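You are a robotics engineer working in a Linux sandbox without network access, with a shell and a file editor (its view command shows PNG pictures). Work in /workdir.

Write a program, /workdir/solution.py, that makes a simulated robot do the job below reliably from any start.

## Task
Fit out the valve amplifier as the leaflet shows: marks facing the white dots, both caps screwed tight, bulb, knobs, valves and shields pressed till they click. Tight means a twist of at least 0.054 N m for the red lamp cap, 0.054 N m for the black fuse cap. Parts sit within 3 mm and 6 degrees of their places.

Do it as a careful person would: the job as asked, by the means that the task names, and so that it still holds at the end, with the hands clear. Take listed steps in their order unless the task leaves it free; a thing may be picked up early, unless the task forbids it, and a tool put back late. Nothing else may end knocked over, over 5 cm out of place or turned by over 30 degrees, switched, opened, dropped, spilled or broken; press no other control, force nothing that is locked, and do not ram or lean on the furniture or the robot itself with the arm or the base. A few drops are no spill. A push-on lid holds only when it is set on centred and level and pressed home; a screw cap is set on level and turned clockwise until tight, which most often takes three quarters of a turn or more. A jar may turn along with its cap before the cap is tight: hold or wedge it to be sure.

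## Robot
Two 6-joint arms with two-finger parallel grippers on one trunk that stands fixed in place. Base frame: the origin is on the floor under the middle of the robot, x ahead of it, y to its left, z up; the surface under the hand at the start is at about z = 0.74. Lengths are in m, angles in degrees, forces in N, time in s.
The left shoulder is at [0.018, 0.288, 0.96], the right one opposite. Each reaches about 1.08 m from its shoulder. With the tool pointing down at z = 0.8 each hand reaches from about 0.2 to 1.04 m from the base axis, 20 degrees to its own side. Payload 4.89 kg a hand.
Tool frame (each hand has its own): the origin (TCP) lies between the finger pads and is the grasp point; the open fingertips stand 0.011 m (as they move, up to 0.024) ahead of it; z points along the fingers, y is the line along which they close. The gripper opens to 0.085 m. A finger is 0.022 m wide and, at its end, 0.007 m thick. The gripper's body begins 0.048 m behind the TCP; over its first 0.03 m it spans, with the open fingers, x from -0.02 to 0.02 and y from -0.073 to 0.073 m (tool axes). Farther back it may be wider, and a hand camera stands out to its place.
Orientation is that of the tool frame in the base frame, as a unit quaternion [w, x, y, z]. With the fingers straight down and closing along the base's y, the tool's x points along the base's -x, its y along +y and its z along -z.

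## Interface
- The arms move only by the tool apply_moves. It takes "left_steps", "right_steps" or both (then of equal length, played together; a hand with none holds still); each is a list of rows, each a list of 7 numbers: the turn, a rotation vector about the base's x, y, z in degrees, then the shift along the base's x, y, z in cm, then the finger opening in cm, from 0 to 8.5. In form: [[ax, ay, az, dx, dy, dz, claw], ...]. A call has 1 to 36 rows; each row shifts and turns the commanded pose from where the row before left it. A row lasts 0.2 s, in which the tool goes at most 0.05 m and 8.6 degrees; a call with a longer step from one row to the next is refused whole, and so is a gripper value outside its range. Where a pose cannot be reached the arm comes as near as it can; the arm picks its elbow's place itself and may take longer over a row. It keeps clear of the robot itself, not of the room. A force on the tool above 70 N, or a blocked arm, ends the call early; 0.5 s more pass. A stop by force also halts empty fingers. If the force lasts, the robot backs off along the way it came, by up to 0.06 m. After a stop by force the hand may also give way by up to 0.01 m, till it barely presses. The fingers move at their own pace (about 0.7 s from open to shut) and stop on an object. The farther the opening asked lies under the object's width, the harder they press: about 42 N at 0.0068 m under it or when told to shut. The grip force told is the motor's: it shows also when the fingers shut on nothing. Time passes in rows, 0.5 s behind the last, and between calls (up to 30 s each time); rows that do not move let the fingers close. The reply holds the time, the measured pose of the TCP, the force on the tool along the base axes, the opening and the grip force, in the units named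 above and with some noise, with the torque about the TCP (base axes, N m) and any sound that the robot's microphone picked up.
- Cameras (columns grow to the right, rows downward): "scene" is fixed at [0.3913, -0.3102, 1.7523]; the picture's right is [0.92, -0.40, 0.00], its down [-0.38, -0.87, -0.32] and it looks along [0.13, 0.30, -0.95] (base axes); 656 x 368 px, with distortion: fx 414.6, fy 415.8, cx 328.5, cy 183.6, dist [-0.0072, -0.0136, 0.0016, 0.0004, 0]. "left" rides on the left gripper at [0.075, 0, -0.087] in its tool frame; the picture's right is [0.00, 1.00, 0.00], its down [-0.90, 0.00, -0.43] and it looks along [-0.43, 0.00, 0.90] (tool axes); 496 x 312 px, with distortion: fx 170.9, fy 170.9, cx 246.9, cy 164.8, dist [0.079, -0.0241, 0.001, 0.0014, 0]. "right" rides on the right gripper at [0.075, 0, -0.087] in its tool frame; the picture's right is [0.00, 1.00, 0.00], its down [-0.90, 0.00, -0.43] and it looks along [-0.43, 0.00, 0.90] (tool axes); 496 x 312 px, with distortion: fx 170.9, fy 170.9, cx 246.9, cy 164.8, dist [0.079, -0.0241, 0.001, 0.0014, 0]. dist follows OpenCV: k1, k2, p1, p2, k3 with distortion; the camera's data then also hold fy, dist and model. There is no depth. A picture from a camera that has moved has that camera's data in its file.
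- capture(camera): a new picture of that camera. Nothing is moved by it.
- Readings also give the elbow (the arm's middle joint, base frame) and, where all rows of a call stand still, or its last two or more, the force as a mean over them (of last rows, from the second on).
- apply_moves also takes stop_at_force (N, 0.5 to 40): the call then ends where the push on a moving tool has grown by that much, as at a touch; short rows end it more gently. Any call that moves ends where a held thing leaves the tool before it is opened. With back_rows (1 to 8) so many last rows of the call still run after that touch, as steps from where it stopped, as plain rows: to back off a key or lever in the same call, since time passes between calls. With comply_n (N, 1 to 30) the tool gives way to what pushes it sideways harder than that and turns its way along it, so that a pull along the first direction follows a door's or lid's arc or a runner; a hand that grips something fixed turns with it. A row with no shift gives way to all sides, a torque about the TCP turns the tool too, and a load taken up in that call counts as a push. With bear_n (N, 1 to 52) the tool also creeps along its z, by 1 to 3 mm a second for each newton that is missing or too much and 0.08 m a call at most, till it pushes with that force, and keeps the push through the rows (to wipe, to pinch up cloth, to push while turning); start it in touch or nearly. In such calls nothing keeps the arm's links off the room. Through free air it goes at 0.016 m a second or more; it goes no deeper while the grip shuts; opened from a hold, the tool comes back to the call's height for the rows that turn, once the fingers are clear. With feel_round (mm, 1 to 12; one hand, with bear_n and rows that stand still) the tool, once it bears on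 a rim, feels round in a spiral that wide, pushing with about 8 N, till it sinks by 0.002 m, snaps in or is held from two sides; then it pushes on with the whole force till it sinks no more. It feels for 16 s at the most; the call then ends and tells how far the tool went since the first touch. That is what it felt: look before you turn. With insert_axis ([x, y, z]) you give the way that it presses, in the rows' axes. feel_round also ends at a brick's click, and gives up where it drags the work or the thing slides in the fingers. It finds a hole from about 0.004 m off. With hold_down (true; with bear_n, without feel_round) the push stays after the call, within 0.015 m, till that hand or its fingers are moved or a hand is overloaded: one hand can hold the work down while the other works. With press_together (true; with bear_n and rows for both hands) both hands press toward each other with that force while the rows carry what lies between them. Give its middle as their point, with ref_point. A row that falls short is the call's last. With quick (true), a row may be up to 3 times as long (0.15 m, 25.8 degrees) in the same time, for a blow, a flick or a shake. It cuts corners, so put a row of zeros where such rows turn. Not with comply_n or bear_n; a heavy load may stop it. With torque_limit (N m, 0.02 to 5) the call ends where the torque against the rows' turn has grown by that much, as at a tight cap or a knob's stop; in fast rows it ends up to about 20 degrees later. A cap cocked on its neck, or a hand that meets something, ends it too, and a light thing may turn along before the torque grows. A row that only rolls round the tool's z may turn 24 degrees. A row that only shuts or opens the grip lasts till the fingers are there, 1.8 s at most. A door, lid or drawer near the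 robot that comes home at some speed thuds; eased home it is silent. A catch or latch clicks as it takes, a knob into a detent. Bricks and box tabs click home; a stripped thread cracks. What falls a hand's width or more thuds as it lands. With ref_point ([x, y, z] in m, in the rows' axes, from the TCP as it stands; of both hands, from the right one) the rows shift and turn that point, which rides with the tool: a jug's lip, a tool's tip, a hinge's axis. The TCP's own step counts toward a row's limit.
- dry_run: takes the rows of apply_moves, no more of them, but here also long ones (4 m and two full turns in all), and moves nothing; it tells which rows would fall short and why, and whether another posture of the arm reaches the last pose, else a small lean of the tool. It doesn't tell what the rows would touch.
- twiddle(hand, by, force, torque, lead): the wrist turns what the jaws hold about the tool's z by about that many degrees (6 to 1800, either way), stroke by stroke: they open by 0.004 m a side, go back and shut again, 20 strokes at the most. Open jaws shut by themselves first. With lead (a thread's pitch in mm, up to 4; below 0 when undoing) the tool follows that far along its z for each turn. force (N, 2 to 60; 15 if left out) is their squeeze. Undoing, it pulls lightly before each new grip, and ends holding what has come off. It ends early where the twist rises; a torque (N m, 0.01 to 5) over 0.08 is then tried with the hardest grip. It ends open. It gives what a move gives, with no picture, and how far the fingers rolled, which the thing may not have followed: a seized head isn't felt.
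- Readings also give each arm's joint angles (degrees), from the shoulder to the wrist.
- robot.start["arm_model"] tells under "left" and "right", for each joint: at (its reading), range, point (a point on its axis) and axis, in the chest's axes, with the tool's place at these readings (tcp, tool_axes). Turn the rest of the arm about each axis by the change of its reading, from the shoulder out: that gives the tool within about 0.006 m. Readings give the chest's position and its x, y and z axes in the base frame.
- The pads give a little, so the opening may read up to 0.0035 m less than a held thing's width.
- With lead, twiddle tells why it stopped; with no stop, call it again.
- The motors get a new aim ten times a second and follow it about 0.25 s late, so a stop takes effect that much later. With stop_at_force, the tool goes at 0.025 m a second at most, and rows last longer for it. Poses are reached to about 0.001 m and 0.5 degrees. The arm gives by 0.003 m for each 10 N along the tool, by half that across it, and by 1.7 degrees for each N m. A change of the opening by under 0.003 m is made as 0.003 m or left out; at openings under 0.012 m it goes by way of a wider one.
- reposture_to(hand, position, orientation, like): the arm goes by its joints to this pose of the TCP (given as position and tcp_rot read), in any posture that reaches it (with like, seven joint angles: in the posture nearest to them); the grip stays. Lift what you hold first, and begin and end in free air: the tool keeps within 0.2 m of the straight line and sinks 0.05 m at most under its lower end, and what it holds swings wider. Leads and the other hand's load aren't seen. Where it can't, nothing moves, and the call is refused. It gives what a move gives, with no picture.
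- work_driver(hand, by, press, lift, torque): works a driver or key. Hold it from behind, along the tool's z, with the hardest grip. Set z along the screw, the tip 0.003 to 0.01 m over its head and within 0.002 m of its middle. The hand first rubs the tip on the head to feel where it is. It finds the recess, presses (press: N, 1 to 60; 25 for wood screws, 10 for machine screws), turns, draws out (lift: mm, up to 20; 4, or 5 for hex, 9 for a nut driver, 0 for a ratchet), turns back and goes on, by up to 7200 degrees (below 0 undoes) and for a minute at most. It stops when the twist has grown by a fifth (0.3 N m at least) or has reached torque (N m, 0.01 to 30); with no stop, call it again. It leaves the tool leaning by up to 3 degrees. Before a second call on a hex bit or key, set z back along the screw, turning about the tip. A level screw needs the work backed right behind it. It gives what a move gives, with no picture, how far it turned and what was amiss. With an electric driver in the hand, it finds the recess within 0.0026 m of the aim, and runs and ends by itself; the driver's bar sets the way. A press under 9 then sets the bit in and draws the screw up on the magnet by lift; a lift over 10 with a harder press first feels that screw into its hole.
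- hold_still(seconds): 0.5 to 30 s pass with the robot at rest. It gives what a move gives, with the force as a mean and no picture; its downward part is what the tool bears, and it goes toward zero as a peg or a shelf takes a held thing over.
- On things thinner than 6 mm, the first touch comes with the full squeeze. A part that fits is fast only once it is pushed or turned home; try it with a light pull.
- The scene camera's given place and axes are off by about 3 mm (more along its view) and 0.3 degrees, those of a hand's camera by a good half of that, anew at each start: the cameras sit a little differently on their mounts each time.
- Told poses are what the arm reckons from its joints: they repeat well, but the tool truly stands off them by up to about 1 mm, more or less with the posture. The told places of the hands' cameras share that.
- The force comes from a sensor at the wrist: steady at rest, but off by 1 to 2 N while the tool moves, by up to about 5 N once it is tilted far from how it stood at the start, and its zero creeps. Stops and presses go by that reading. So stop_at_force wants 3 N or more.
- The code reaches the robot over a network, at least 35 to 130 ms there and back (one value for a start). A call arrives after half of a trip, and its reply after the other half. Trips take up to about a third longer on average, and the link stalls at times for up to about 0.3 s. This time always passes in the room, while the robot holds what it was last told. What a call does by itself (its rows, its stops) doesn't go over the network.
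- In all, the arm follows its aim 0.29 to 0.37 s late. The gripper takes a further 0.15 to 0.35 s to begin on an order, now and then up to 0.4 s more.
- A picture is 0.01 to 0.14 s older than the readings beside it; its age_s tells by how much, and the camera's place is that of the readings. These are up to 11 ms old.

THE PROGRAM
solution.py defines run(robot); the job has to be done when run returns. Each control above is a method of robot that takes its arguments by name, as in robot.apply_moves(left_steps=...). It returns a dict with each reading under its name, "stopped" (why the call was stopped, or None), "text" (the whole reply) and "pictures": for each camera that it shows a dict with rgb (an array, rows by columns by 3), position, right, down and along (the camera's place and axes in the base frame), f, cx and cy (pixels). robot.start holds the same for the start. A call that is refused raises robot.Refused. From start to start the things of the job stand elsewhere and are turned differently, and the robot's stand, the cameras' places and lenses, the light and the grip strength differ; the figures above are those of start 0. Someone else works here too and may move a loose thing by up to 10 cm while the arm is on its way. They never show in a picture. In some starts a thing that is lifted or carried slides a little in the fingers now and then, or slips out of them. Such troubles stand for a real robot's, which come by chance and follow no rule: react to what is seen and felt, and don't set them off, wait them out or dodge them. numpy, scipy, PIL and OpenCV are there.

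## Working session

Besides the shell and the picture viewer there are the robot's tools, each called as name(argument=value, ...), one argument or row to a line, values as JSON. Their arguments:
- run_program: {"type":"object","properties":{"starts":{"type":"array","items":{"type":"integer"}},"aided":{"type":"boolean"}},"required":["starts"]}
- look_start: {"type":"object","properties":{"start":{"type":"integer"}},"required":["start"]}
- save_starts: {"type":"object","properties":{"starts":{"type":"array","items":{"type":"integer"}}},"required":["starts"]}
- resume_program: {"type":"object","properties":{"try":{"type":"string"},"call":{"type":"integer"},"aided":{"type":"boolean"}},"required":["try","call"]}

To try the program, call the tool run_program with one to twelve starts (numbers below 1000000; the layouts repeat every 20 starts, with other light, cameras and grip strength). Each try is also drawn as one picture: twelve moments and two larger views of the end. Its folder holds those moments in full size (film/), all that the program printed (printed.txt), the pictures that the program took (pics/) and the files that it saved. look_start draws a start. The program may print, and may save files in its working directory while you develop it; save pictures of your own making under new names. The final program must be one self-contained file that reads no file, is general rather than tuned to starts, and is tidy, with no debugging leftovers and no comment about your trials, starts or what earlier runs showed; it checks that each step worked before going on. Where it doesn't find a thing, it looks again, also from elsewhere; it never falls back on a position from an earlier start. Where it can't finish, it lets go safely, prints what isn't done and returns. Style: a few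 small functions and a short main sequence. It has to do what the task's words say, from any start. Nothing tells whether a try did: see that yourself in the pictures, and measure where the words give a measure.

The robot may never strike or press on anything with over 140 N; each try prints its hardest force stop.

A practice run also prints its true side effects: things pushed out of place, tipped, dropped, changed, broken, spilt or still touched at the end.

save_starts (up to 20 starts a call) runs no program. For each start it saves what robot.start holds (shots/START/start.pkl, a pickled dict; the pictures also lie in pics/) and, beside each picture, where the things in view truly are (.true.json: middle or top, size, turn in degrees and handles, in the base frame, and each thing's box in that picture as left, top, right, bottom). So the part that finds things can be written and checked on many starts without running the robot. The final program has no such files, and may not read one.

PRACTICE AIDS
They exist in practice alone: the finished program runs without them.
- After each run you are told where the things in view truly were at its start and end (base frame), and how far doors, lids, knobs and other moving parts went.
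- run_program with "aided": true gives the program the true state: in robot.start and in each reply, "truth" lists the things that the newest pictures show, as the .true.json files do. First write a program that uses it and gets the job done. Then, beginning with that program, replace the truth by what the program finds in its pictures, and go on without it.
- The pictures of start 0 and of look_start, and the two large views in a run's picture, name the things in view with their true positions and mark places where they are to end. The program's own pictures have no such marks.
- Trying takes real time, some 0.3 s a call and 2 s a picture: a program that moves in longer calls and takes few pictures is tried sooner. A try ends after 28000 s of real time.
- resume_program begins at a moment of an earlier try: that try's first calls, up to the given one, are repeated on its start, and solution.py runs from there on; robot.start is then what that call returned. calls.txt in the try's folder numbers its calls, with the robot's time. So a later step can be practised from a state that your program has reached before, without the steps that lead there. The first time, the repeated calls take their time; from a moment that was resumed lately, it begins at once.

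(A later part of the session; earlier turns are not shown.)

```bash
cd /workdir && cat src/1_base.py src/2_parts.py
```

```text
"""Fits out the valve amplifier as its leaflet shows.

Lengths are in metres and angles in degrees. Places on the amplifier are given as (u, v): u runs
from its row of sockets to the back, v to the left. A part's own lengths run from its foot, the
end that goes into or onto the amplifier, to its head.
"""
from functools import lru_cache
from typing import Callable, NamedTuple

import cv2
import numpy as np
from scipy.optimize import LinearConstraint, least_squares, milp
from scipy.spatial.transform import Rotation

TABLE = 0.74
DECK = TABLE + 0.0503
UP = np.array([0.0, 0.0, 1.0])
WIDE = 0.085
DOTS = [(-0.0373, 0.126 - 0.042 * i) for i in range(5)] + [(-0.0234, v) for v in (-0.02, -0.071, -0.124)]


class Trouble(Exception):
    """A step did not work."""


# ---------------------------------------------------------------- geometry

def wrap(angle):
    return (angle + 180) % 360 - 180


def level(angle):
    """The level unit vector of a heading."""
    angle = np.radians(angle)
    return np.stack([np.cos(angle), np.sin(angle), np.zeros_like(angle)], -1)


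def heading(vector):
    return np.degrees(np.arctan2(vector[..., 1], vector[..., 0]))


def grid(*axes):
    return np.stack(np.meshgrid(*axes, indexing="ij"), -1)


def disc(radius):
    return cv2.getStructuringElement(cv2.MORPH_ELLIPSE, (2 * round(radius) + 1,) * 2)


def peak(image):
    return np.unravel_index(image.argmax(), image.shape)


def tool_axes(yaw, tilt):
    """Zero yaw has the camera toward the robot; a positive tilt points the fingers to its side."""
    return Rotation.from_euler("ZY", np.stack([yaw, tilt], -1), degrees=True).as_matrix() * [-1, 1, -1]


class Pose(NamedTuple):
    at: np.ndarray
    yaw: float = 0.0
    tilt: float = 0.0

    @property
    def axes(self):
        return tool_axes(self.yaw, self.tilt)

    def raised(self, by):
        return self._replace(at=self.at + by * UP)


def fingertip(opening):
    """How far the fingertips stand ahead of the grasp point."""
    return np.sqrt(0.0575 ** 2 - (opening / 2 - 0.0057) ** 2) - 0.033


@lru_cache(maxsize=64)
def gripper_boxes(opening):
    """The gripper as boxes of surface points in the tool frame, the fingers' four first."""
    y, z = opening / 2, fingertip(opening)
    pairs = [(0.011, y, y + 0.008, z - 0.014, z), (0.011, y, y + 0.012, z - 0.04, z - 0.014),
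             (0.014, y, y + 0.031, z - 0.06, z - 0.04), (0.02, y, max(y + 0.031, 0.06), -0.07, z - 0.06)]
    boxes = [(-x, x, side * a, side * b, c, d) for x, a, b, c, d in pairs for side in (1, -1)]
    boxes += [(-0.02, 0.02, -0.073, 0.073, -0.1, -0.055), (-0.038, 0.038, -0.04, 0.04, -0.15, -0.085),
              (-0.055, -0.03, -0.03, 0.03, -0.126, -0.084), (0.03, 0.098, -0.025, 0.025, -0.13, -0.085)]
    result = []
    for i, box in enumerate(boxes):
        spans = zip(box[::2], box[1::2])
        points = grid(*[np.linspace(a, b, 2 + int(abs(b - a) / (0.005 if i < 6 else 0.01))) for a, b in spans])
        skin = np.ones(points.shape[:3], bool)
        skin[1:-1, 1:-1, 1:-1] = False
        result.append(points[skin])
    return result


# ---------------------------------------------------------------- pictures

class View:
    """A hand camera's picture. The mount is the correction of the camera's told place and axes."""

    def __init__(self, picture, pose, opening, mount, arm):
        self.picture, self.pose, self.opening, self.arm = picture, pose, opening, arm
        self.rgb = np.asarray(picture["rgb"], np.float32)[..., :3]
        self.free = np.ones(self.rgb.shape[:2], np.float32)
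        self.remount(mount)
        self.hide(pose.at + box @ pose.axes.T for box in gripper_boxes(round(opening, 3))[:9])

    def hide(self, solids):
        for points in solids:
            outline = cv2.convexHull(self.project(points).astype(np.int32))
            cv2.fillConvexPoly(self.free, outline, 0)
            cv2.polylines(self.free, [outline], True, 0, 2)

    def remount(self, mount):
        told = Rotation.from_matrix(np.array([self.picture[k] for k in ("right", "down", "along")]).T)
        self.at = self.picture["position"] + told.apply(mount[:3])
        self.axes = (told * Rotation.from_rotvec(mount[3:])).as_matrix()

    def project(self, points):
        lens = self.picture
        local = (points - self.at) @ self.axes
        x, y = np.moveaxis(local[..., :2] / np.maximum(local[..., 2:], 1e-3), -1, 0).clip(-3, 3)
        k1, k2, p1, p2 = lens["dist"][:4]
        r2 = np.minimum(x * x + y * y, 3.2)
        radial = 1 + k1 * r2 + k2 * r2 * r2
        return np.stack([lens["f"] * (x * radial + 2 * p1 * x * y + p2 * (r2 + 2 * x * x)) + lens["cx"],
                         lens["fy"] * (y * radial + 2 * p2 * x * y + p1 * (r2 + 2 * y * y)) + lens["cy"]], -1)

    def sample(self, points, *images):
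        """What each image holds where a 2-D array of points shows."""
        pixels = self.project(points).astype(np.float32)
        return [cv2.remap(image, pixels, None, cv2.INTER_LINEAR) for image in images]


# ---------------------------------------------------------------- arms

class Arm:
    def __init__(self, robot, side):
        self.robot, self.side, self.reply = robot, side, robot.start
        self.sign = 1 if side == "left" else -1
        self.base = np.array([0.06, 0.42 * self.sign, 0.96])
        self.home = Pose(np.array([0.35, 0.65 * self.sign, 1.05]))
        self.opening = WIDE
        self.mount = np.zeros(6)
        self.amp = None
        self.held = None
        self.clicked = False

    @property
    def axes(self):
        return Rotation.from_quat(np.roll(self.reply[self.side + "_tcp_rot"], -1)).as_matrix()

    @property
    def pose(self):
        axes = self.axes
        return Pose(np.array(self.reply[self.side + "_position"]), np.degrees(np.arctan2(-axes[0, 1], axes[1, 1])),
                    np.degrees(np.arctan2(axes[2, 0], -axes[2, 2])))

    @property
    def width(self):
        return self.reply[self.side + "_gripper_width"]

    @property
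    def tips(self):
        """The height of the fingertips' lowest corner."""
        return self.pose.at[2] + fingertip(self.width) * self.axes[2, 2] - 0.011 * abs(self.axes[2, 0])

    def bearing(self, pose):
        """The heading of the plane in which the arm's links move."""
        wrist = pose.at - 0.2418 * pose.axes[..., 2] - self.base
        offset = np.arcsin(np.minimum(0.134 / np.hypot(wrist[..., 0], wrist[..., 1]), 1))
        return heading(wrist) + self.sign * np.degrees(offset)

    def links(self, poses):
        """Points along the middle of forearm and wrist for an array of poses, and which are in reach."""
        axes, bearing = poses.axes, self.bearing(poses)
        ahead, left = level(bearing), level(bearing + 90)
        wrist = poses.at - 0.2418 * axes[..., 2]
        link = np.cross(axes[..., 2], left)
        link /= np.linalg.norm(link, axis=-1, keepdims=True)
        knee = wrist - 0.1 * link
        out, rise = ((knee - self.base) * ahead).sum(-1), knee[:, 2] - self.base[2]
        span = np.hypot(out, rise)
        slope = np.arctan2(rise, out) + np.arccos(np.clip((span ** 2 + 0.027) / (0.85 * span), -1, 1))
        elbow = self.base + 0.425 * (np.cos(slope)[:, None] * ahead + np.sin(slope)[:, None] * UP)
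        chain = [elbow, knee + 0.127 * self.sign * left, knee, wrist, wrist + 0.07 * axes[..., 2]]
        points = [a + t * (b - a) for a, b in zip(chain, chain[1:]) for t in np.linspace(0, 1, 6)]
        in_reach = (0.25 < span) & (span < 0.8) & ((axes[..., 0] * link).sum(-1) < np.cos(np.radians(9)))
        return np.stack(points, 1), in_reach

    def between(self, start, end, step=0.04):
        """Poses a row apart on the straight way, turning the way that the wrist can."""
        first, last = (self.bearing(p) + wrap(p.yaw - self.bearing(p)) for p in (start, end))
        turn = np.hypot(last - first, end.tilt - start.tilt)
        count = 1 + int(max(turn / 7.5, np.linalg.norm(end.at - start.at) / step))
        return Pose(*(np.linspace(a, b, count + 1) for a, b in zip(start._replace(yaw=first), end._replace(yaw=last))))

    def rows(self, rows, **options):
        """Plays rows of turn and shift. Tells whether they were stopped."""
        rows = [[*map(float, row[:3]), *(100 * float(x) for x in row[3:]), 100 * float(self.opening)] for row in rows]
        for i in range(0, len(rows), 36):
            self.reply = self.robot.apply_moves(**{self.side + "_steps": rows[i:i + 36]}, **options)
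            self.clicked = self.clicked or "snap" in self.reply["text"]
            if self.reply["stopped"]:
                return True
        return False

    def move(self, *poses, step=0.04, **options):
        rows, start, axes = [], self.pose, self.axes
        for end in poses:
            way = self.between(start, end, step)
            frames = Rotation.from_matrix([axes, *way.axes[1:]])
            turns = (frames[1:] * frames[:-1].inv()).as_rotvec(degrees=True)
            rows += [*np.hstack([turns, np.diff(way.at, axis=0)]), np.zeros(6)]
            start, axes = end, end.axes
        return self.rows(rows[:-1], **options)

    def settle(self, pose):
        """Takes out what the joints fall short by."""
        for _ in range(3):
            if np.linalg.norm(self.pose.at - pose.at) > 0.0004:
                self.move(pose)

    def lower(self, depth, force=4):
        """Goes straight down till it touches. Tells whether it did."""
        return self.rows([[0, 0, 0, 0, 0, -0.001]] * max(1, round(depth / 0.001)), stop_at_force=force)

    def bear(self, force, **options):
        """Presses straight down."""
        self.rows(np.zeros((5, 6)), bear_n=force, insert_axis=[0, 0, -1], **options)

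    def grip(self, opening):
        self.opening = float(np.clip(opening, 0, WIDE))
        self.rows(np.zeros((2, 6)))

    def look(self):
        picture = self.robot.capture(camera=self.side)["pictures"][self.side]
        return View(picture, self.pose, self.width, self.mount, self)


# ---------------------------------------------------------------- the parts

# Tones against the mat: brightness in the middle and at the edge, redness, blueness, and glints.
BLACK = (-0.55, -1.0, 0.03, 0, 0.05)
GLASS = (-0.46, -0.52, 0, -0.02, 0.09)
PINS = (-0.25, -0.15, 0.03, -0.03, 0.17)
GETTER = (-0.05, -0.25, 0.03, -0.02, 0.11)
STEEL = (0.62, -0.25, 0.02, 0, 0.02)
BRICK = (-0.24, -0.62, 0.7, -0.12, 0.04)
RED = (-0.4, -0.6, 1.1, -0.03, 0.05)
CREAM = (0.54, 0.1, 0.06, -0.14, 0.05)
WHITE = (0.55, 0.25, 0.03, -0.06, 0.06)
BRASS = (-0.2, -0.3, 0.15, -0.46, 0.13)
TONE_WEIGHTS = np.float32([1, 1.5, 1.5, 2.5])


class Kind(NamedTuple):
    """A kind of part. Its bands are (end, radius, tone) in mm from the foot.

    At rest on the mat its middle is at a height and its axis has a pitch. The fingers find it so
    wide, and their tips go to the hold, a length from the foot.
    """
    name: str
    height: float
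    pitch: float
    width: float
    hold: float
    bands: tuple

    @property
    def length(self):
        return self.bands[-1][0] / 1000

    @property
    def radius(self):
        return max(band[1] for band in self.bands) / 1000


FUSE = Kind("fuse", 0.003, 0, 0.0062, 0.02, ((6, 3, STEEL), (26, 3, PINS), (32, 3, STEEL)))
BULB = Kind("bulb", 0.0051, 3, 0.0105, 0.0155, ((13, 4.5, BRASS), (27, 5.5, WHITE)))
FUSE_CAP = Kind("fuse cap", 0.0094, 0, 0.0197, 0.0115, ((23, 9.5, BLACK),))
LAMP_CAP = Kind("lamp cap", 0.0103, -4, 0.0195, 0.017, ((10, 11, STEEL), (29, 10, RED)))
CREAM_KNOB = Kind("cream knob", 0.009, 90, 0.0183, 0.006, ((18, 12.7, CREAM),))
BLACK_KNOB = Kind("black knob", 0.009, 90, 0.0183, 0.006, ((18, 12.7, BLACK),))
SMALL = Kind("small valve", 0.0104, 0, 0.021, 0.027, ((8.5, 6, PINS), (43, 10.4, GLASS), (53, 7, GETTER)))
SHIELD = Kind("shield", 0.0145, 0, 0.0283, 0.034, ((59, 14.3, STEEL),))
RECTIFIER = Kind("rectifier", 0.0164, 0, 0.0324, 0.056,
                 ((12.5, 9.5, PINS), (39, 16, BRICK), (82, 16.3, GLASS), (93, 11, GETTER)))
POWER = Kind("power valve", 0.0156, -2, 0.0283, 0.052,
             ((12.5, 9.5, PINS), (40, 16, BLACK), (70, 14.2, GLASS), (81, 10, GETTER)))
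KNOBS = (CREAM_KNOB, BLACK_KNOB)


class Part(NamedTuple):
    """The heading is that from foot to head; of a knob, that of its mark."""
    kind: Kind
    middle: np.ndarray
    heading: float
    pitch: float
    fit: float = 1.0

    @property
    def axis(self):
        return np.cos(np.radians(self.pitch)) * level(self.heading) + np.sin(np.radians(self.pitch)) * UP

    @property
    def in_wood(self):
        """Whether it stands in the fuse's block or in the rack."""
        return self.pitch > self.kind.pitch

    def point(self, length):
        return self.middle + np.multiply.outer(length - self.kind.length / 2, self.axis)

    def solids(self):
        """Points round both ends of each band."""
        side = level(self.heading + 90)
        ring = level(np.arange(0, 360, 30))[:, :2] @ [side, np.cross(self.axis, side)]
        starts = [0, *(band[0] for band in self.kind.bands)]
        return [np.concatenate([self.point(length / 1000) + radius / 1000 * ring for length in (start, end)])
                for start, (end, radius, _) in zip(starts, self.kind.bands)]

    def distance(self, point):
        return np.hypot(*(self.middle - point)[:2])

    def overlaps(self, other, scale=0.72):
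        spines = [part.point(np.linspace(part.kind.radius, part.kind.length - part.kind.radius, 12))[:, :2]
                  for part in (self, other)]
        return np.linalg.norm(spines[0][:, None] - spines[1], axis=-1).min() < scale * (self.kind.radius + other.kind.radius)


@lru_cache(maxsize=400)
def pattern(kind, angle, step):
    """A part as it looks from above with its shadow, and the weight of each point."""
    size = int((np.hypot(kind.length / 2, kind.radius) + 0.006) / step)
    offsets = 1000 * step * grid(*[np.arange(-size, size + 1)] * 2)
    along, across = offsets @ level(angle)[:2] + 500 * kind.length, np.abs(offsets @ level(angle + 90)[:2])
    if kind in KNOBS:
        along, across = 500 * kind.length, np.linalg.norm(offsets, axis=-1)
    tone, cover, gloss, gap, start = 0, 0, 0, np.inf, 0
    for end, radius, (middle, edge, *colour) in kind.bands:
        inside = np.minimum(np.minimum(along - start, end - along), radius - across)
        share, outward = (inside / (1000 * step + 1) + 0.5).clip(0, 1), np.minimum(across / radius, 1) ** 2
        tone = tone + share[..., None] * np.stack(np.broadcast_arrays(middle + (edge - middle) * outward, *colour), -1)
        cover, gloss, gap, start = cover + share, gloss + share * (1 - outward), np.minimum(gap, -inside), end
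    tone[..., 0] -= (1 - cover) * (0.12 if kind in KNOBS else 0.3) * np.exp(-gap.clip(0) / 5)
    weight = ((7 - gap) / 4).clip(0, 1) * ((1 - 1.5 * gloss).clip(0.05) if kind is BLACK_KNOB else 1)
    return (tone * TONE_WEIGHTS).astype(np.float32), (weight / weight.sum()).astype(np.float32)


def match(tones, kind, angles, step):
    """For each point of a picture from above, how well a part fits there (1 at best), and its best heading."""
    def mean(image, weight):
        return cv2.filter2D(image, -1, weight, borderType=cv2.BORDER_CONSTANT)

    tones, angles, fits = tones * TONE_WEIGHTS, angles[:1] if kind in KNOBS else angles, []
    layers, power = cv2.split(tones), (tones ** 2).sum(-1)
    for angle in angles:
        tone, weight = pattern(kind, angle, step)
        light, own = mean(layers[0], weight), (tone[..., 0] * weight).sum()
        shared = sum(mean(layer, weight * tone[..., i]) for i, layer in enumerate(layers)) - 0.8 * light * own
        total = mean(power, weight) + (tone ** 2 * weight[..., None]).sum() - 0.8 * (light ** 2 + own ** 2)
        fits.append(2 * shared / total)
    return np.max(fits, 0), angles[np.argmax(fits, 0)]


def assign(candidates, kinds):
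    """The candidates that fit best, none on top of another and no more of a kind than is in the list."""
    if not candidates:
        return []
    each = np.eye(len(candidates))
    clashes = [each[i] + each[j] for i, a in enumerate(candidates) for j, b in enumerate(candidates[:i])
               if a.distance(b.middle) < 0.09 and a.overlaps(b)]
    same_kind = [[other.kind is part.kind for other in candidates] for part in candidates]
    limits = [1] * len(clashes) + [kinds.count(part.kind) for part in candidates]
    gains = np.array([(part.fit - 0.4) * np.sqrt(part.kind.length * part.kind.radius) for part in candidates])
    chosen = milp(-1000 * gains, integrality=1, bounds=(0, 1),
                  constraints=LinearConstraint(np.array(clashes + same_kind, float), ub=limits)).x
    return [part for part, taken in zip(candidates, chosen) if taken > 0.5]


def find_mark(view, knob):
    """The heading of the line on a knob's top, which may run a little beside the middle as that was found."""
    angles, aside, out = np.arange(0, 360, 2.0), np.linspace(-0.003, 0.003, 25), np.linspace(0.001, 0.0085, 12)
    points = (knob.point(knob.kind.length) + level(angles + 90)[:, None, None] * aside[:, None, None]
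              + level(angles)[:, None, None] * out[:, None])
    light, = view.sample(points.reshape(len(angles), -1, 3), np.log(view.rgb.mean(-1) + 12))
    light = light.reshape(points.shape[:3]) * (1 if knob.kind is BLACK_KNOB else -1)
    ridge = (light[:, 7:-7] - np.maximum(light[:, :-14], light[:, 14:])).mean(-1).max(-1)
    return heading((ridge - 0.8 * ridge.max()).clip(0) @ level(angles))
```

```bash
cd /workdir && cat src/3_bench.py src/4_find.py
```

```text
# ---------------------------------------------------------------- maps of the bench

CELL = 0.002
ORIGIN = np.array([0.0, -0.9])
CELLS = (650, 900)
PLACES = ORIGIN + CELL * grid(*map(np.arange, CELLS))


def cell(points):
    """Row and column of points in a map of the bench."""
    index = np.rint((points[..., :2] - ORIGIN) / CELL).astype(int)
    return index[..., 0].clip(0, CELLS[0] - 1), index[..., 1].clip(0, CELLS[1] - 1)


def window(centre, reach):
    return tuple(map(slice, cell(centre - reach), cell(centre + reach)))


def halved(area):
    """The places of a window at half the cells' size."""
    return grid(*[(start + CELL * (np.arange(2 * span.start, 2 * span.stop) - 0.5) / 2)
                  for start, span in zip(ORIGIN, area)])


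def footprint(solids):
    mask = np.zeros(CELLS, np.uint8)
    for points in solids:
        cv2.fillConvexPoly(mask, cv2.convexHull(np.stack(cell(points)[::-1], -1).astype(np.int32)), 1)
    return mask


def at_height(places, z):
    return np.concatenate([places, np.full_like(places[..., :1], z)], -1)


def tones_of(view):
    """A picture's brightness, redness and blueness against the mat's, as logarithms."""
    tone = np.log(view.rgb + 12) @ np.float32([[0.33, 1, 0], [0.34, -1, -1], [0.33, 0, 1]])
    below, free = view.sample(at_height(PLACES[window(view.at, 0.2)][::2, ::2], TABLE), tone, view.free)
    tone, mat = tone - np.median(below[(free > 0.99) & (np.abs(below[..., 1:]).max(-1) < 0.25)], 0), 0
    for spread in (0.3, 0.2, 0.12):
        weight = view.free * np.exp(-0.5 * (((tone - mat) / np.float32([spread, 0.06, 0.06])) ** 2).sum(-1))
        sums = cv2.resize(np.dstack([tone * weight[..., None], weight]), None, fx=0.25, fy=0.25,
                          interpolation=cv2.INTER_AREA)
        sums = cv2.GaussianBlur(sums, (0, 0), 1.2 / (view.at[2] - TABLE))
        mat = cv2.resize(sums[..., :3] / (sums[..., 3:] + 0.005), tone.shape[1::-1])
    return tone - mat


class Plan:
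    """The table as seen from above, in tones, pieced together from views."""

    def __init__(self):
        self.tones = np.zeros((*CELLS, 4), np.float32)
        self.weights = np.full(CELLS, 1e-4, np.float32)

    def add(self, views):
        """Each view counts most straight below its camera, and there replaces what was seen before."""
        self.weights = np.minimum(self.weights, 0.02)
        for view in views:
            height = view.at[2] - TABLE
            area = window(view.at, 0.9 * height)
            tone, free = view.sample(at_height(halved(area), TABLE + 0.012), tones_of(view), view.free)
            plain = cv2.morphologyEx(tone[..., 0], cv2.MORPH_OPEN, disc(3))
            glints = cv2.GaussianBlur(np.minimum(tone[..., 0] - plain, 0.3), (0, 0), 1.5)
            tone, free = (cv2.resize(image, None, fx=0.5, fy=0.5, interpolation=cv2.INTER_AREA)
                          for image in (np.dstack([plain, tone[..., 1:], glints]), free))
            weight = (free > 0.99) * np.exp(-((PLACES[area] - view.at[:2]) ** 2).sum(-1) / (0.3 * height) ** 2)
            self.weights[area] += weight
            self.tones[area] += (tone - self.tones[area]) * (weight / self.weights[area])[..., None]

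    def wipe(self, part):
        self.tones[cv2.dilate(footprint(part.solids()), disc(2)) > 0] = 0

    def wood(self):
        tan = (np.abs(self.tones[..., 1] - 0.21) < 0.1) & (np.abs(self.tones[..., 2] + 0.33) < 0.15)
        return cv2.morphologyEx(tan.astype(np.uint8), cv2.MORPH_OPEN, disc(2))

    def pieces(self, length, width):
        """The middle and heading of the wooden things of a size."""
        for outline in cv2.findContours(self.wood(), cv2.RETR_EXTERNAL, cv2.CHAIN_APPROX_NONE)[0]:
            middle, sides, angle = cv2.minAreaRect(np.ascontiguousarray(outline[..., ::-1]))
            if np.abs(CELL * np.sort(sides) - [width, length]).max() < 0.18 * length:
                yield ORIGIN + CELL * np.array(middle), angle + 90 * (sides[1] > sides[0])

    def grey(self, darkest):
        light, colour = self.tones[..., 0], np.abs(self.tones[..., 1:3]).max(-1)
        return ((colour < 0.09) & (darkest < light) & (light < 0.2) & (self.weights > 3e-4)).astype(np.uint8)

    def mat(self):
        """The mat, with the gaps closed that things on it make."""
        bare = cv2.morphologyEx(self.grey(-0.2) * (self.tones[..., 3] < 0.03), cv2.MORPH_OPEN, disc(4))
        _, labels, stats, _ = cv2.connectedComponentsWithStats(bare)
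        bare = np.isin(labels, 1 + np.flatnonzero(stats[1:, cv2.CC_STAT_AREA] > 0.008 / CELL ** 2))
        return cv2.morphologyEx(bare.astype(np.uint8), cv2.MORPH_CLOSE, np.ones((75, 75), np.uint8))

    def search(self, kinds, centre, reach):
        """What may be parts at rest on the mat, near a point."""
        tones = self.tones * (1 - cv2.dilate(self.wood(), disc(1)))[..., None]
        area = window(centre, reach + 0.05)
        places = PLACES[area]
        wanted = cv2.dilate(self.mat(), disc(8))[area] * (np.linalg.norm(places - centre[:2], axis=-1) < reach)
        found = []
        for kind in dict.fromkeys(kinds):
            fits, headings = match(tones[area], kind, np.arange(0, 360, 12), CELL)
            fits *= wanted
            for _ in range(kinds.count(kind) + 3):
                best = peak(fits)
                if fits[best] > 0.45:
                    found.append(refine(tones, kind, places[best], headings[best]))
                    fits[np.linalg.norm(places - places[best], axis=-1) < 1.5 * kind.radius] = 0
        return found


def refine(tones, kind, place, angle):
    """A roughly placed part's exact place and heading, tried both ways round."""
    area = window(place, kind.length / 2 + 0.018)
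    places, tones = halved(area), cv2.resize(tones[area], None, fx=2, fy=2, interpolation=cv2.INTER_CUBIC)
    fits, headings = match(tones, kind, np.add.outer([0, 180], angle + np.arange(-9, 10, 2)).ravel() % 360, CELL / 2)
    fits *= np.linalg.norm(places - place, axis=-1) < 0.007
    weights = (fits - fits.max() + 0.015).clip(0) * (np.abs(wrap(headings - headings[peak(fits)])) < 90)
    middle = np.tensordot(weights, places) / weights.sum()
    return Part(kind, at_height(middle, TABLE + kind.height), headings[peak(fits)], kind.pitch, fits.max())


class Obstacles:
    """A height map, grown by the room that the gripper and the arm want round them."""

    def __init__(self, heights, margin):
        self.near = cv2.dilate(heights, disc(margin / CELL))
        coarse = cv2.dilate(heights, disc(2))[::4, ::4]
        self.far = np.kron(cv2.dilate(coarse, disc(0.06 / 4 / CELL)), np.ones((4, 4), np.float32))

    def room(self, arm, poses, opening, load=()):
        """For each of an array of poses, how far the tool could sink; -inf where it is out of reach."""
        boxes = [*gripper_boxes(round(opening, 3)), *load]
        margins = np.concatenate([np.full(len(box), 0 if i < 4 else 0.005) for i, box in enumerate(boxes)])
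        points = poses.at[:, None] + np.concatenate(boxes) @ poses.axes.transpose(0, 2, 1)
        links, in_reach = arm.links(poses)
        room = np.minimum((points[..., 2] - self.near[cell(points)] - margins).min(1),
                          (links[..., 2] - self.far[cell(links)] - 0.065).min(1))
        return np.where(in_reach, room, -np.inf)

    def free(self, arm, poses, opening):
        """Those of a list of poses that an arm can take."""
        room = self.room(arm, Pose(*map(np.array, zip(*poses))), opening)
        return [pose for pose, free in zip(poses, room >= 0) if free]


# ---------------------------------------------------------------- the bench

class Amplifier(NamedTuple):
    x: float
    y: float
    yaw: float

    def point(self, u, v, z=DECK):
        u, v, z = (np.asarray(value)[..., None] for value in (u, v, z))
        return [self.x, self.y, 0] + u * level(self.yaw) + v * level(self.yaw + 90) + z * UP

    def box(self, *spans):
        return self.point(*grid(*[np.linspace(*span, 5) for span in spans]).reshape(-1, 3).T)


class Bench:
    """What is known of the things on the table, and the arms' ways among them."""

    def __init__(self, robot):
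        self.arms = [Arm(robot, "left"), Arm(robot, "right")]
        self.amp = None
        self.plan = Plan()
        self.clutter = np.full(CELLS, TABLE + 0.12, np.float32)
        self.table = None
        self.candidates, self.parts, self.loaded = [], [], []
        self.watched = self.laid = None

    def solids(self, without=None):
        """The amplifier and what stands on it, but for one seat."""
        amp = self.amp
        solids = [amp.box((-0.087, 0.096), (-0.151, 0.151), (TABLE, DECK)),
                  amp.box((0.035, 0.096), (-0.14, 0.14), (DECK, DECK + 0.073))]
        for seat in SEATS:
            top = seat.inside + seat.kind.length if seat in self.loaded else min(seat.clear, DECK + 0.019)
            if not (without and (seat.u, seat.v) == (without.u, without.v)):
                ring = seat.kind.width / 2 * level(np.arange(0, 360, 30))
                solids.append(np.concatenate([amp.point(seat.u, seat.v, z) + ring for z in (DECK, top)]))
        return solids

    def heights(self, part=None, seat=None):
        """The height of everything, but for a part and a seat."""
        heights = self.clutter.copy()
        heights[:round(0.22 / CELL)] = 0.82
        others = self.parts + [other for other in self.candidates if other.in_wood]
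        loose = [solid for other in others if other is not part for solid in other.solids()]
        for solid in loose + (self.solids(seat) if self.amp else []):
            np.maximum(heights, footprint([solid]) * np.float32(solid[:, 2].max()), out=heights)
        return heights

    def wanted(self):
        return [seat.kind for seat in SEATS if seat not in self.loaded]

    def take_in(self, views, centre, reach):
        """Brings the list of loose parts and the clutter up to date round a point."""
        for view in views:
            view.hide(self.solids())
        self.plan.add(views)
        kept = [part for part in self.candidates if part.distance(centre) > reach - 0.005 or part.in_wood]
        kinds = [kind for kind in self.wanted() if kind is not FUSE or not any(p.kind is FUSE and p.in_wood for p in kept)]
        self.candidates = kept + self.plan.search(kinds, centre, reach)
        self.parts = assign(self.candidates, self.wanted())
        self.map_clutter()

    def map_clutter(self):
        """What is neither mat nor part is taken as a finger high, and at the back as the sloping leaflet."""
        mat, back = self.plan.mat(), (PLACES - self.amp[:2]) @ level(self.amp.yaw)[:2]
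        self.table = footprint([PLACES[mat > 0]])
        resting = footprint(solid for part in self.parts if not part.in_wood for solid in part.solids())
        known = self.plan.grey(-2) * cv2.dilate(mat, disc(8)) | cv2.dilate(resting, disc(1))
        beyond = CELL * cv2.distanceTransform(1 - self.table, cv2.DIST_L2, 3) * (back > -0.2)
        leaflet = 2.4 * (back - 0.19) * (1 - self.plan.wood())
        rise = np.maximum.reduce([0.021 * self.table, (beyond - 0.04).clip(0, 0.08), leaflet.clip(0, 0.3)])
        self.clutter = (TABLE + rise * cv2.morphologyEx(1 - known, cv2.MORPH_OPEN, disc(3))).astype(np.float32)

    def watcher(self, part):
        """The arm for which a part has just been looked at, if it has."""
        return self.watched[0] if self.watched and part.distance(self.watched[1]) < 0.012 else None

    def remove(self, part):
        self.plan.wipe(part)
        self.candidates = [other for other in self.candidates if not other.overlaps(part)]
        self.parts = [other for other in self.parts if not other.overlaps(part)]
        self.watched = None

    def travel(self, arm, goal):
        """Up, across as low as is safe, and down to a pose, with the other arm out of the way."""
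        for other in self.arms:
            if other is not arm and goal is not arm.home and np.linalg.norm(other.pose.at - other.home.at) > 0.02:
                self.travel(other, other.home)
        obstacles, start = Obstacles(self.heights(), 0.01), arm.pose
        load = [arm.held.in_tool(np.concatenate(arm.held.part.solids()))] if arm.held else []
        for via in ([], [start._replace(at=goal.at)], [goal._replace(at=start.at)]):
            corners = [start, *via, goal]
            way = Pose(*map(np.concatenate, zip(*(arm.between(a, b, 0.01) for a, b in zip(corners, corners[1:])))))
            top = (way.at[:, 2] - obstacles.room(arm, way, arm.opening, load)).max() + 0.01
            if np.isfinite(top):
                break
        else:
            top, corners = DECK + 0.2, [start, goal]
        if arm.move(*(pose.raised(max(0, top - pose.at[2])) for pose in corners), goal):
            raise Trouble("the arm was stopped on its way")

    def look_from(self, eyes, yaws, arms=None):
        """A picture with the camera at the first of some points that an arm can bring it to."""
        obstacles = Obstacles(self.heights(), 0.012)
        for eye in np.atleast_2d(eyes):
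            poses = [Pose(eye - tool_axes(yaw, 0) @ [0.075, 0, -0.087], yaw, 0) for yaw in yaws]
            for arm in arms or sorted(self.arms, key=lambda arm: np.linalg.norm(arm.base - eye)):
                for pose in obstacles.free(arm, poses, arm.opening):
                    self.travel(arm, pose)
                    return arm.look()
        return None

    def look_down(self, place, arm=None):
        """A picture from close above a place."""
        eyes = [[*place[:2], TABLE + height] for height in (0.17, 0.21, 0.25)]
        yaws = [0, 45, -45, 90, -90, 135, -135, 180]
        view = (arm and self.look_from(eyes, yaws, [arm])) or self.look_from(eyes, yaws)
        if not view:
            raise Trouble("a place cannot be looked at")
        return view


# ---------------------------------------------------------------- finding the amplifier

def find_panel(view):
    """The amplifier's rough place by its red panel, and how well that matches."""
    best = (-1, None)
    pattern = np.pad(np.ones((19, 100), np.float32) / 1900, 7, constant_values=-1 / 1862)
    for yaw in range(-40, 41, 2):
        frame = Amplifier(0.6, 0, yaw)
        u, v = np.arange(-0.3, 0.3, 0.003), np.arange(-0.5, 0.5, 0.003)
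        rgb, = view.sample(frame.point(u[:, None], v), view.rgb)
        redness = np.clip(rgb @ np.float32([1, -2, 1]) / (rgb.sum(-1) + 30) / 0.15, 0, 1)
        _, score, _, (column, row) = cv2.minMaxLoc(cv2.matchTemplate(redness, pattern, cv2.TM_CCORR))
        if score > best[0]:
            best = (score, Amplifier(*frame.point(u[row + 16] + 0.0573, v[column + 56] + 0.0015)[:2], yaw))
    return best


def find_dots(view, amp, reach):
    """The white dots near where they are expected, as (number, pixel)."""
    step, near = 0.0004, 12
    offsets = np.arange(-round(reach / step) - 20, round(reach / step) + 21) * step
    patches, answers = [amp.point(u + offsets[:, None], v + offsets) for u, v in DOTS], []
    for patch in patches:
        rgb, free = view.sample(patch, view.rgb, view.free)
        white = cv2.GaussianBlur(rgb.min(-1), (0, 0), 2.5)
        spot = white - np.max([np.roll(white, way, (0, 1)) + np.roll(white, np.negative(way), (0, 1))
                               for way in ((0, 10), (7, 7), (10, 0), (7, -7))], 0) / 2
        answers.append(np.where(cv2.erode(free, np.ones((25, 25))) > 0.99, spot, 0))
    together = sum(answer.clip(0, 30) for answer in answers)[20:-20, 20:-20]
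    row, column = np.add(peak(cv2.GaussianBlur(together, (0, 0), 2)), 20)
    close = np.s_[row - near:row + near + 1, column - near:column + near + 1]
    found = []
    for number, (patch, answer) in enumerate(zip(patches, answers)):
        weight = (answer[close] - 0.6 * answer[close].max()).clip(0)
        if answer[close].max() > 8 and weight[1:-1, 1:-1].sum() > 0.97 * weight.sum():
            found.append((number, view.project(np.tensordot(weight, patch[close]) / weight.sum())))
    return found


def fit_dots(views, amp, reach, mount=None):
    """The amplifier's place from the dots in some views; given a mount, that is fitted too."""
    dots = [find_dots(view, amp, reach) for view in views]
    if sum(map(len, dots)) < 5 * len(views):
        raise Trouble("the white dots are not seen")

    def errors(x):
        places = Amplifier(*x[:3]).point(*np.transpose(DOTS))
        for view in views if mount is not None else []:
            view.remount(x[3:])
        gaps = [view.project(places[number]) - pixel for view, found in zip(views, dots) for number, pixel in found]
        return np.concatenate([*gaps, 50 * x[3:]])

    x = least_squares(errors, [*amp, *([] if mount is None else mount)], loss="cauchy", f_scale=0.3, x_scale="jac").x
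    return Amplifier(*x[:3]), x[3:]


def find_amplifier(bench):
    for x, y in ((0.5, 0.03), (0.5, 0.25), (0.5, -0.25), (0.62, 0.1), (0.62, -0.1)):
        view = bench.look_from(np.array([x, y, TABLE + 0.42]), [0])
        score, amp = find_panel(view) if view else (0, None)
        if score > 0.2:
            bench.amp = amp
            return
    raise Trouble("the amplifier is not found")


def calibrate(bench, arm):
    """Finds how an arm's camera sits on it, and where that arm has the amplifier."""
    amp = bench.amp
    spots = [(-0.08, 0, 0.22, 0), (-0.06, 0.07, 0.2, 0), (-0.06, -0.07, 0.2, 0),
             (-0.03, -0.09, 0.21, 85), (-0.03, 0.09, 0.21, -85)]
    views = [bench.look_from(amp.point(u, v, DECK + z), [amp.yaw + yaw], arms=[arm]) for u, v, z, yaw in spots]
    views = [view for view in views if view]
    amp, _ = fit_dots(views[:1], amp, 0.06)
    for _ in range(3):
        amp, arm.mount = fit_dots(views, amp, 0.006, arm.mount)
    bench.amp = arm.amp = amp


# ---------------------------------------------------------------- finding the parts

def standing(kind, place, fit):
    foot = TABLE + (0.005 if kind is FUSE else 0.012)
    return Part(kind, at_height(place, foot + kind.length / 2), 0, 90, fit)


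def holes(bench):
    """The fuse and the valves as they would stand in each hole of their block and rack."""
    found = [standing(FUSE, middle + way * level(angle)[:2], 0.65)
             for middle, angle in bench.plan.pieces(0.08, 0.03) for way in (0.02, -0.02)]
    for middle, angle in bench.plan.pieces(0.18, 0.1):
        inward = level(angle + 90)[:2] * np.sign(level(angle + 90)[:2] @ (bench.amp[:2] - middle))
        found += [standing(kind, middle + side * inward + way * level(angle)[:2], 0.65) for way in (-0.06, 0, 0.06)
                  for kind, side in ((SMALL, -0.025), (POWER, 0.025), (RECTIFIER, 0.025))]
    return found


def find_top(view, part):
    """A standing part where its top shows as a disc of metal with wood round it, in a list; else an empty list."""
    places, radius = halved(window(part.middle, 0.035)), part.kind.radius
    tone, = view.sample(at_height(places, part.point(part.kind.length - radius / 2)[2]), tones_of(view))
    metal = ((tone[..., 2] + 0.28) / 0.17).clip(0, 1) * ((tone[..., 0] + 0.35) / 0.3).clip(0, 1)
    inner, outer = (disc(size).astype(np.float32) for size in (900 * radius, 1000 * radius + 4))
    top, both = cv2.filter2D(metal, -1, inner), cv2.filter2D(metal, -1, outer)
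    fits = top / inner.sum() - (both - top) / (outer.sum() - inner.sum())
    fits *= np.linalg.norm(places - part.middle[:2], axis=-1) < 0.01
    weights = (fits - 0.85 * fits.max()).clip(0)
    return [standing(part.kind, np.tensordot(weights, places) / weights.sum(), 0.95)] if fits.max() > 0.4 else []


def oriented(bench, view, part):
    """A part with the heading that its outline does not tell."""
    if part.kind in KNOBS:
        return part._replace(heading=find_mark(view, part))
    laid = bench.laid
    if laid and part.kind is laid.kind and part.kind in (SHIELD, FUSE_CAP) and part.distance(laid.middle) < 0.03:
        return part._replace(heading=part.heading + 180 * (abs(wrap(part.heading - laid.heading)) > 90))
    return part


def inspect(bench, part, arm=None):
    """Looks at a part from close above, and puts right what is known of it and its neighbours."""
    view = bench.look_down(part.middle, arm)
    if part.in_wood:
        bench.candidates = [other for other in bench.candidates if other is not part] + find_top(view, part)
    bench.take_in([view], part.middle, 0.07)
    bench.watched = arm or view.arm, part.middle
    bench.parts = [oriented(bench, view, other) if bench.watcher(other) else other for other in bench.parts]


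def survey(bench, shift=0.0):
    """Looks over the whole table, and closely at what is doubtful."""
    amp, views = bench.amp, []
    for v in np.arange(0.3 + shift, -0.31 - shift, -0.2):
        for u, yaws in ((-0.19, [0]), (-0.03, [0]), (0.14, [0, *(-np.copysign([60, 100, 140], v))])):
            views.append(bench.look_from(amp.point(u + shift / 2, v, TABLE + 0.26), amp.yaw + np.array(yaws)))
    bench.candidates, seen = [], []
    bench.take_in([view for view in views if view], amp.point(0, 0), 0.5)
    bench.candidates += holes(bench)
    bench.parts = assign(bench.candidates, bench.wanted())
    for _ in range(14):
        for part in bench.parts:
            if part.fit < 0.7 and (part.in_wood or all(part.distance(place) > 0.01 for place in seen)):
                seen.append(part.middle)
                inspect(bench, part)
                break
    bench.candidates = [part for part in bench.candidates if not part.in_wood or part.fit > 0.7]
    bench.parts = assign(bench.candidates, bench.wanted())
```

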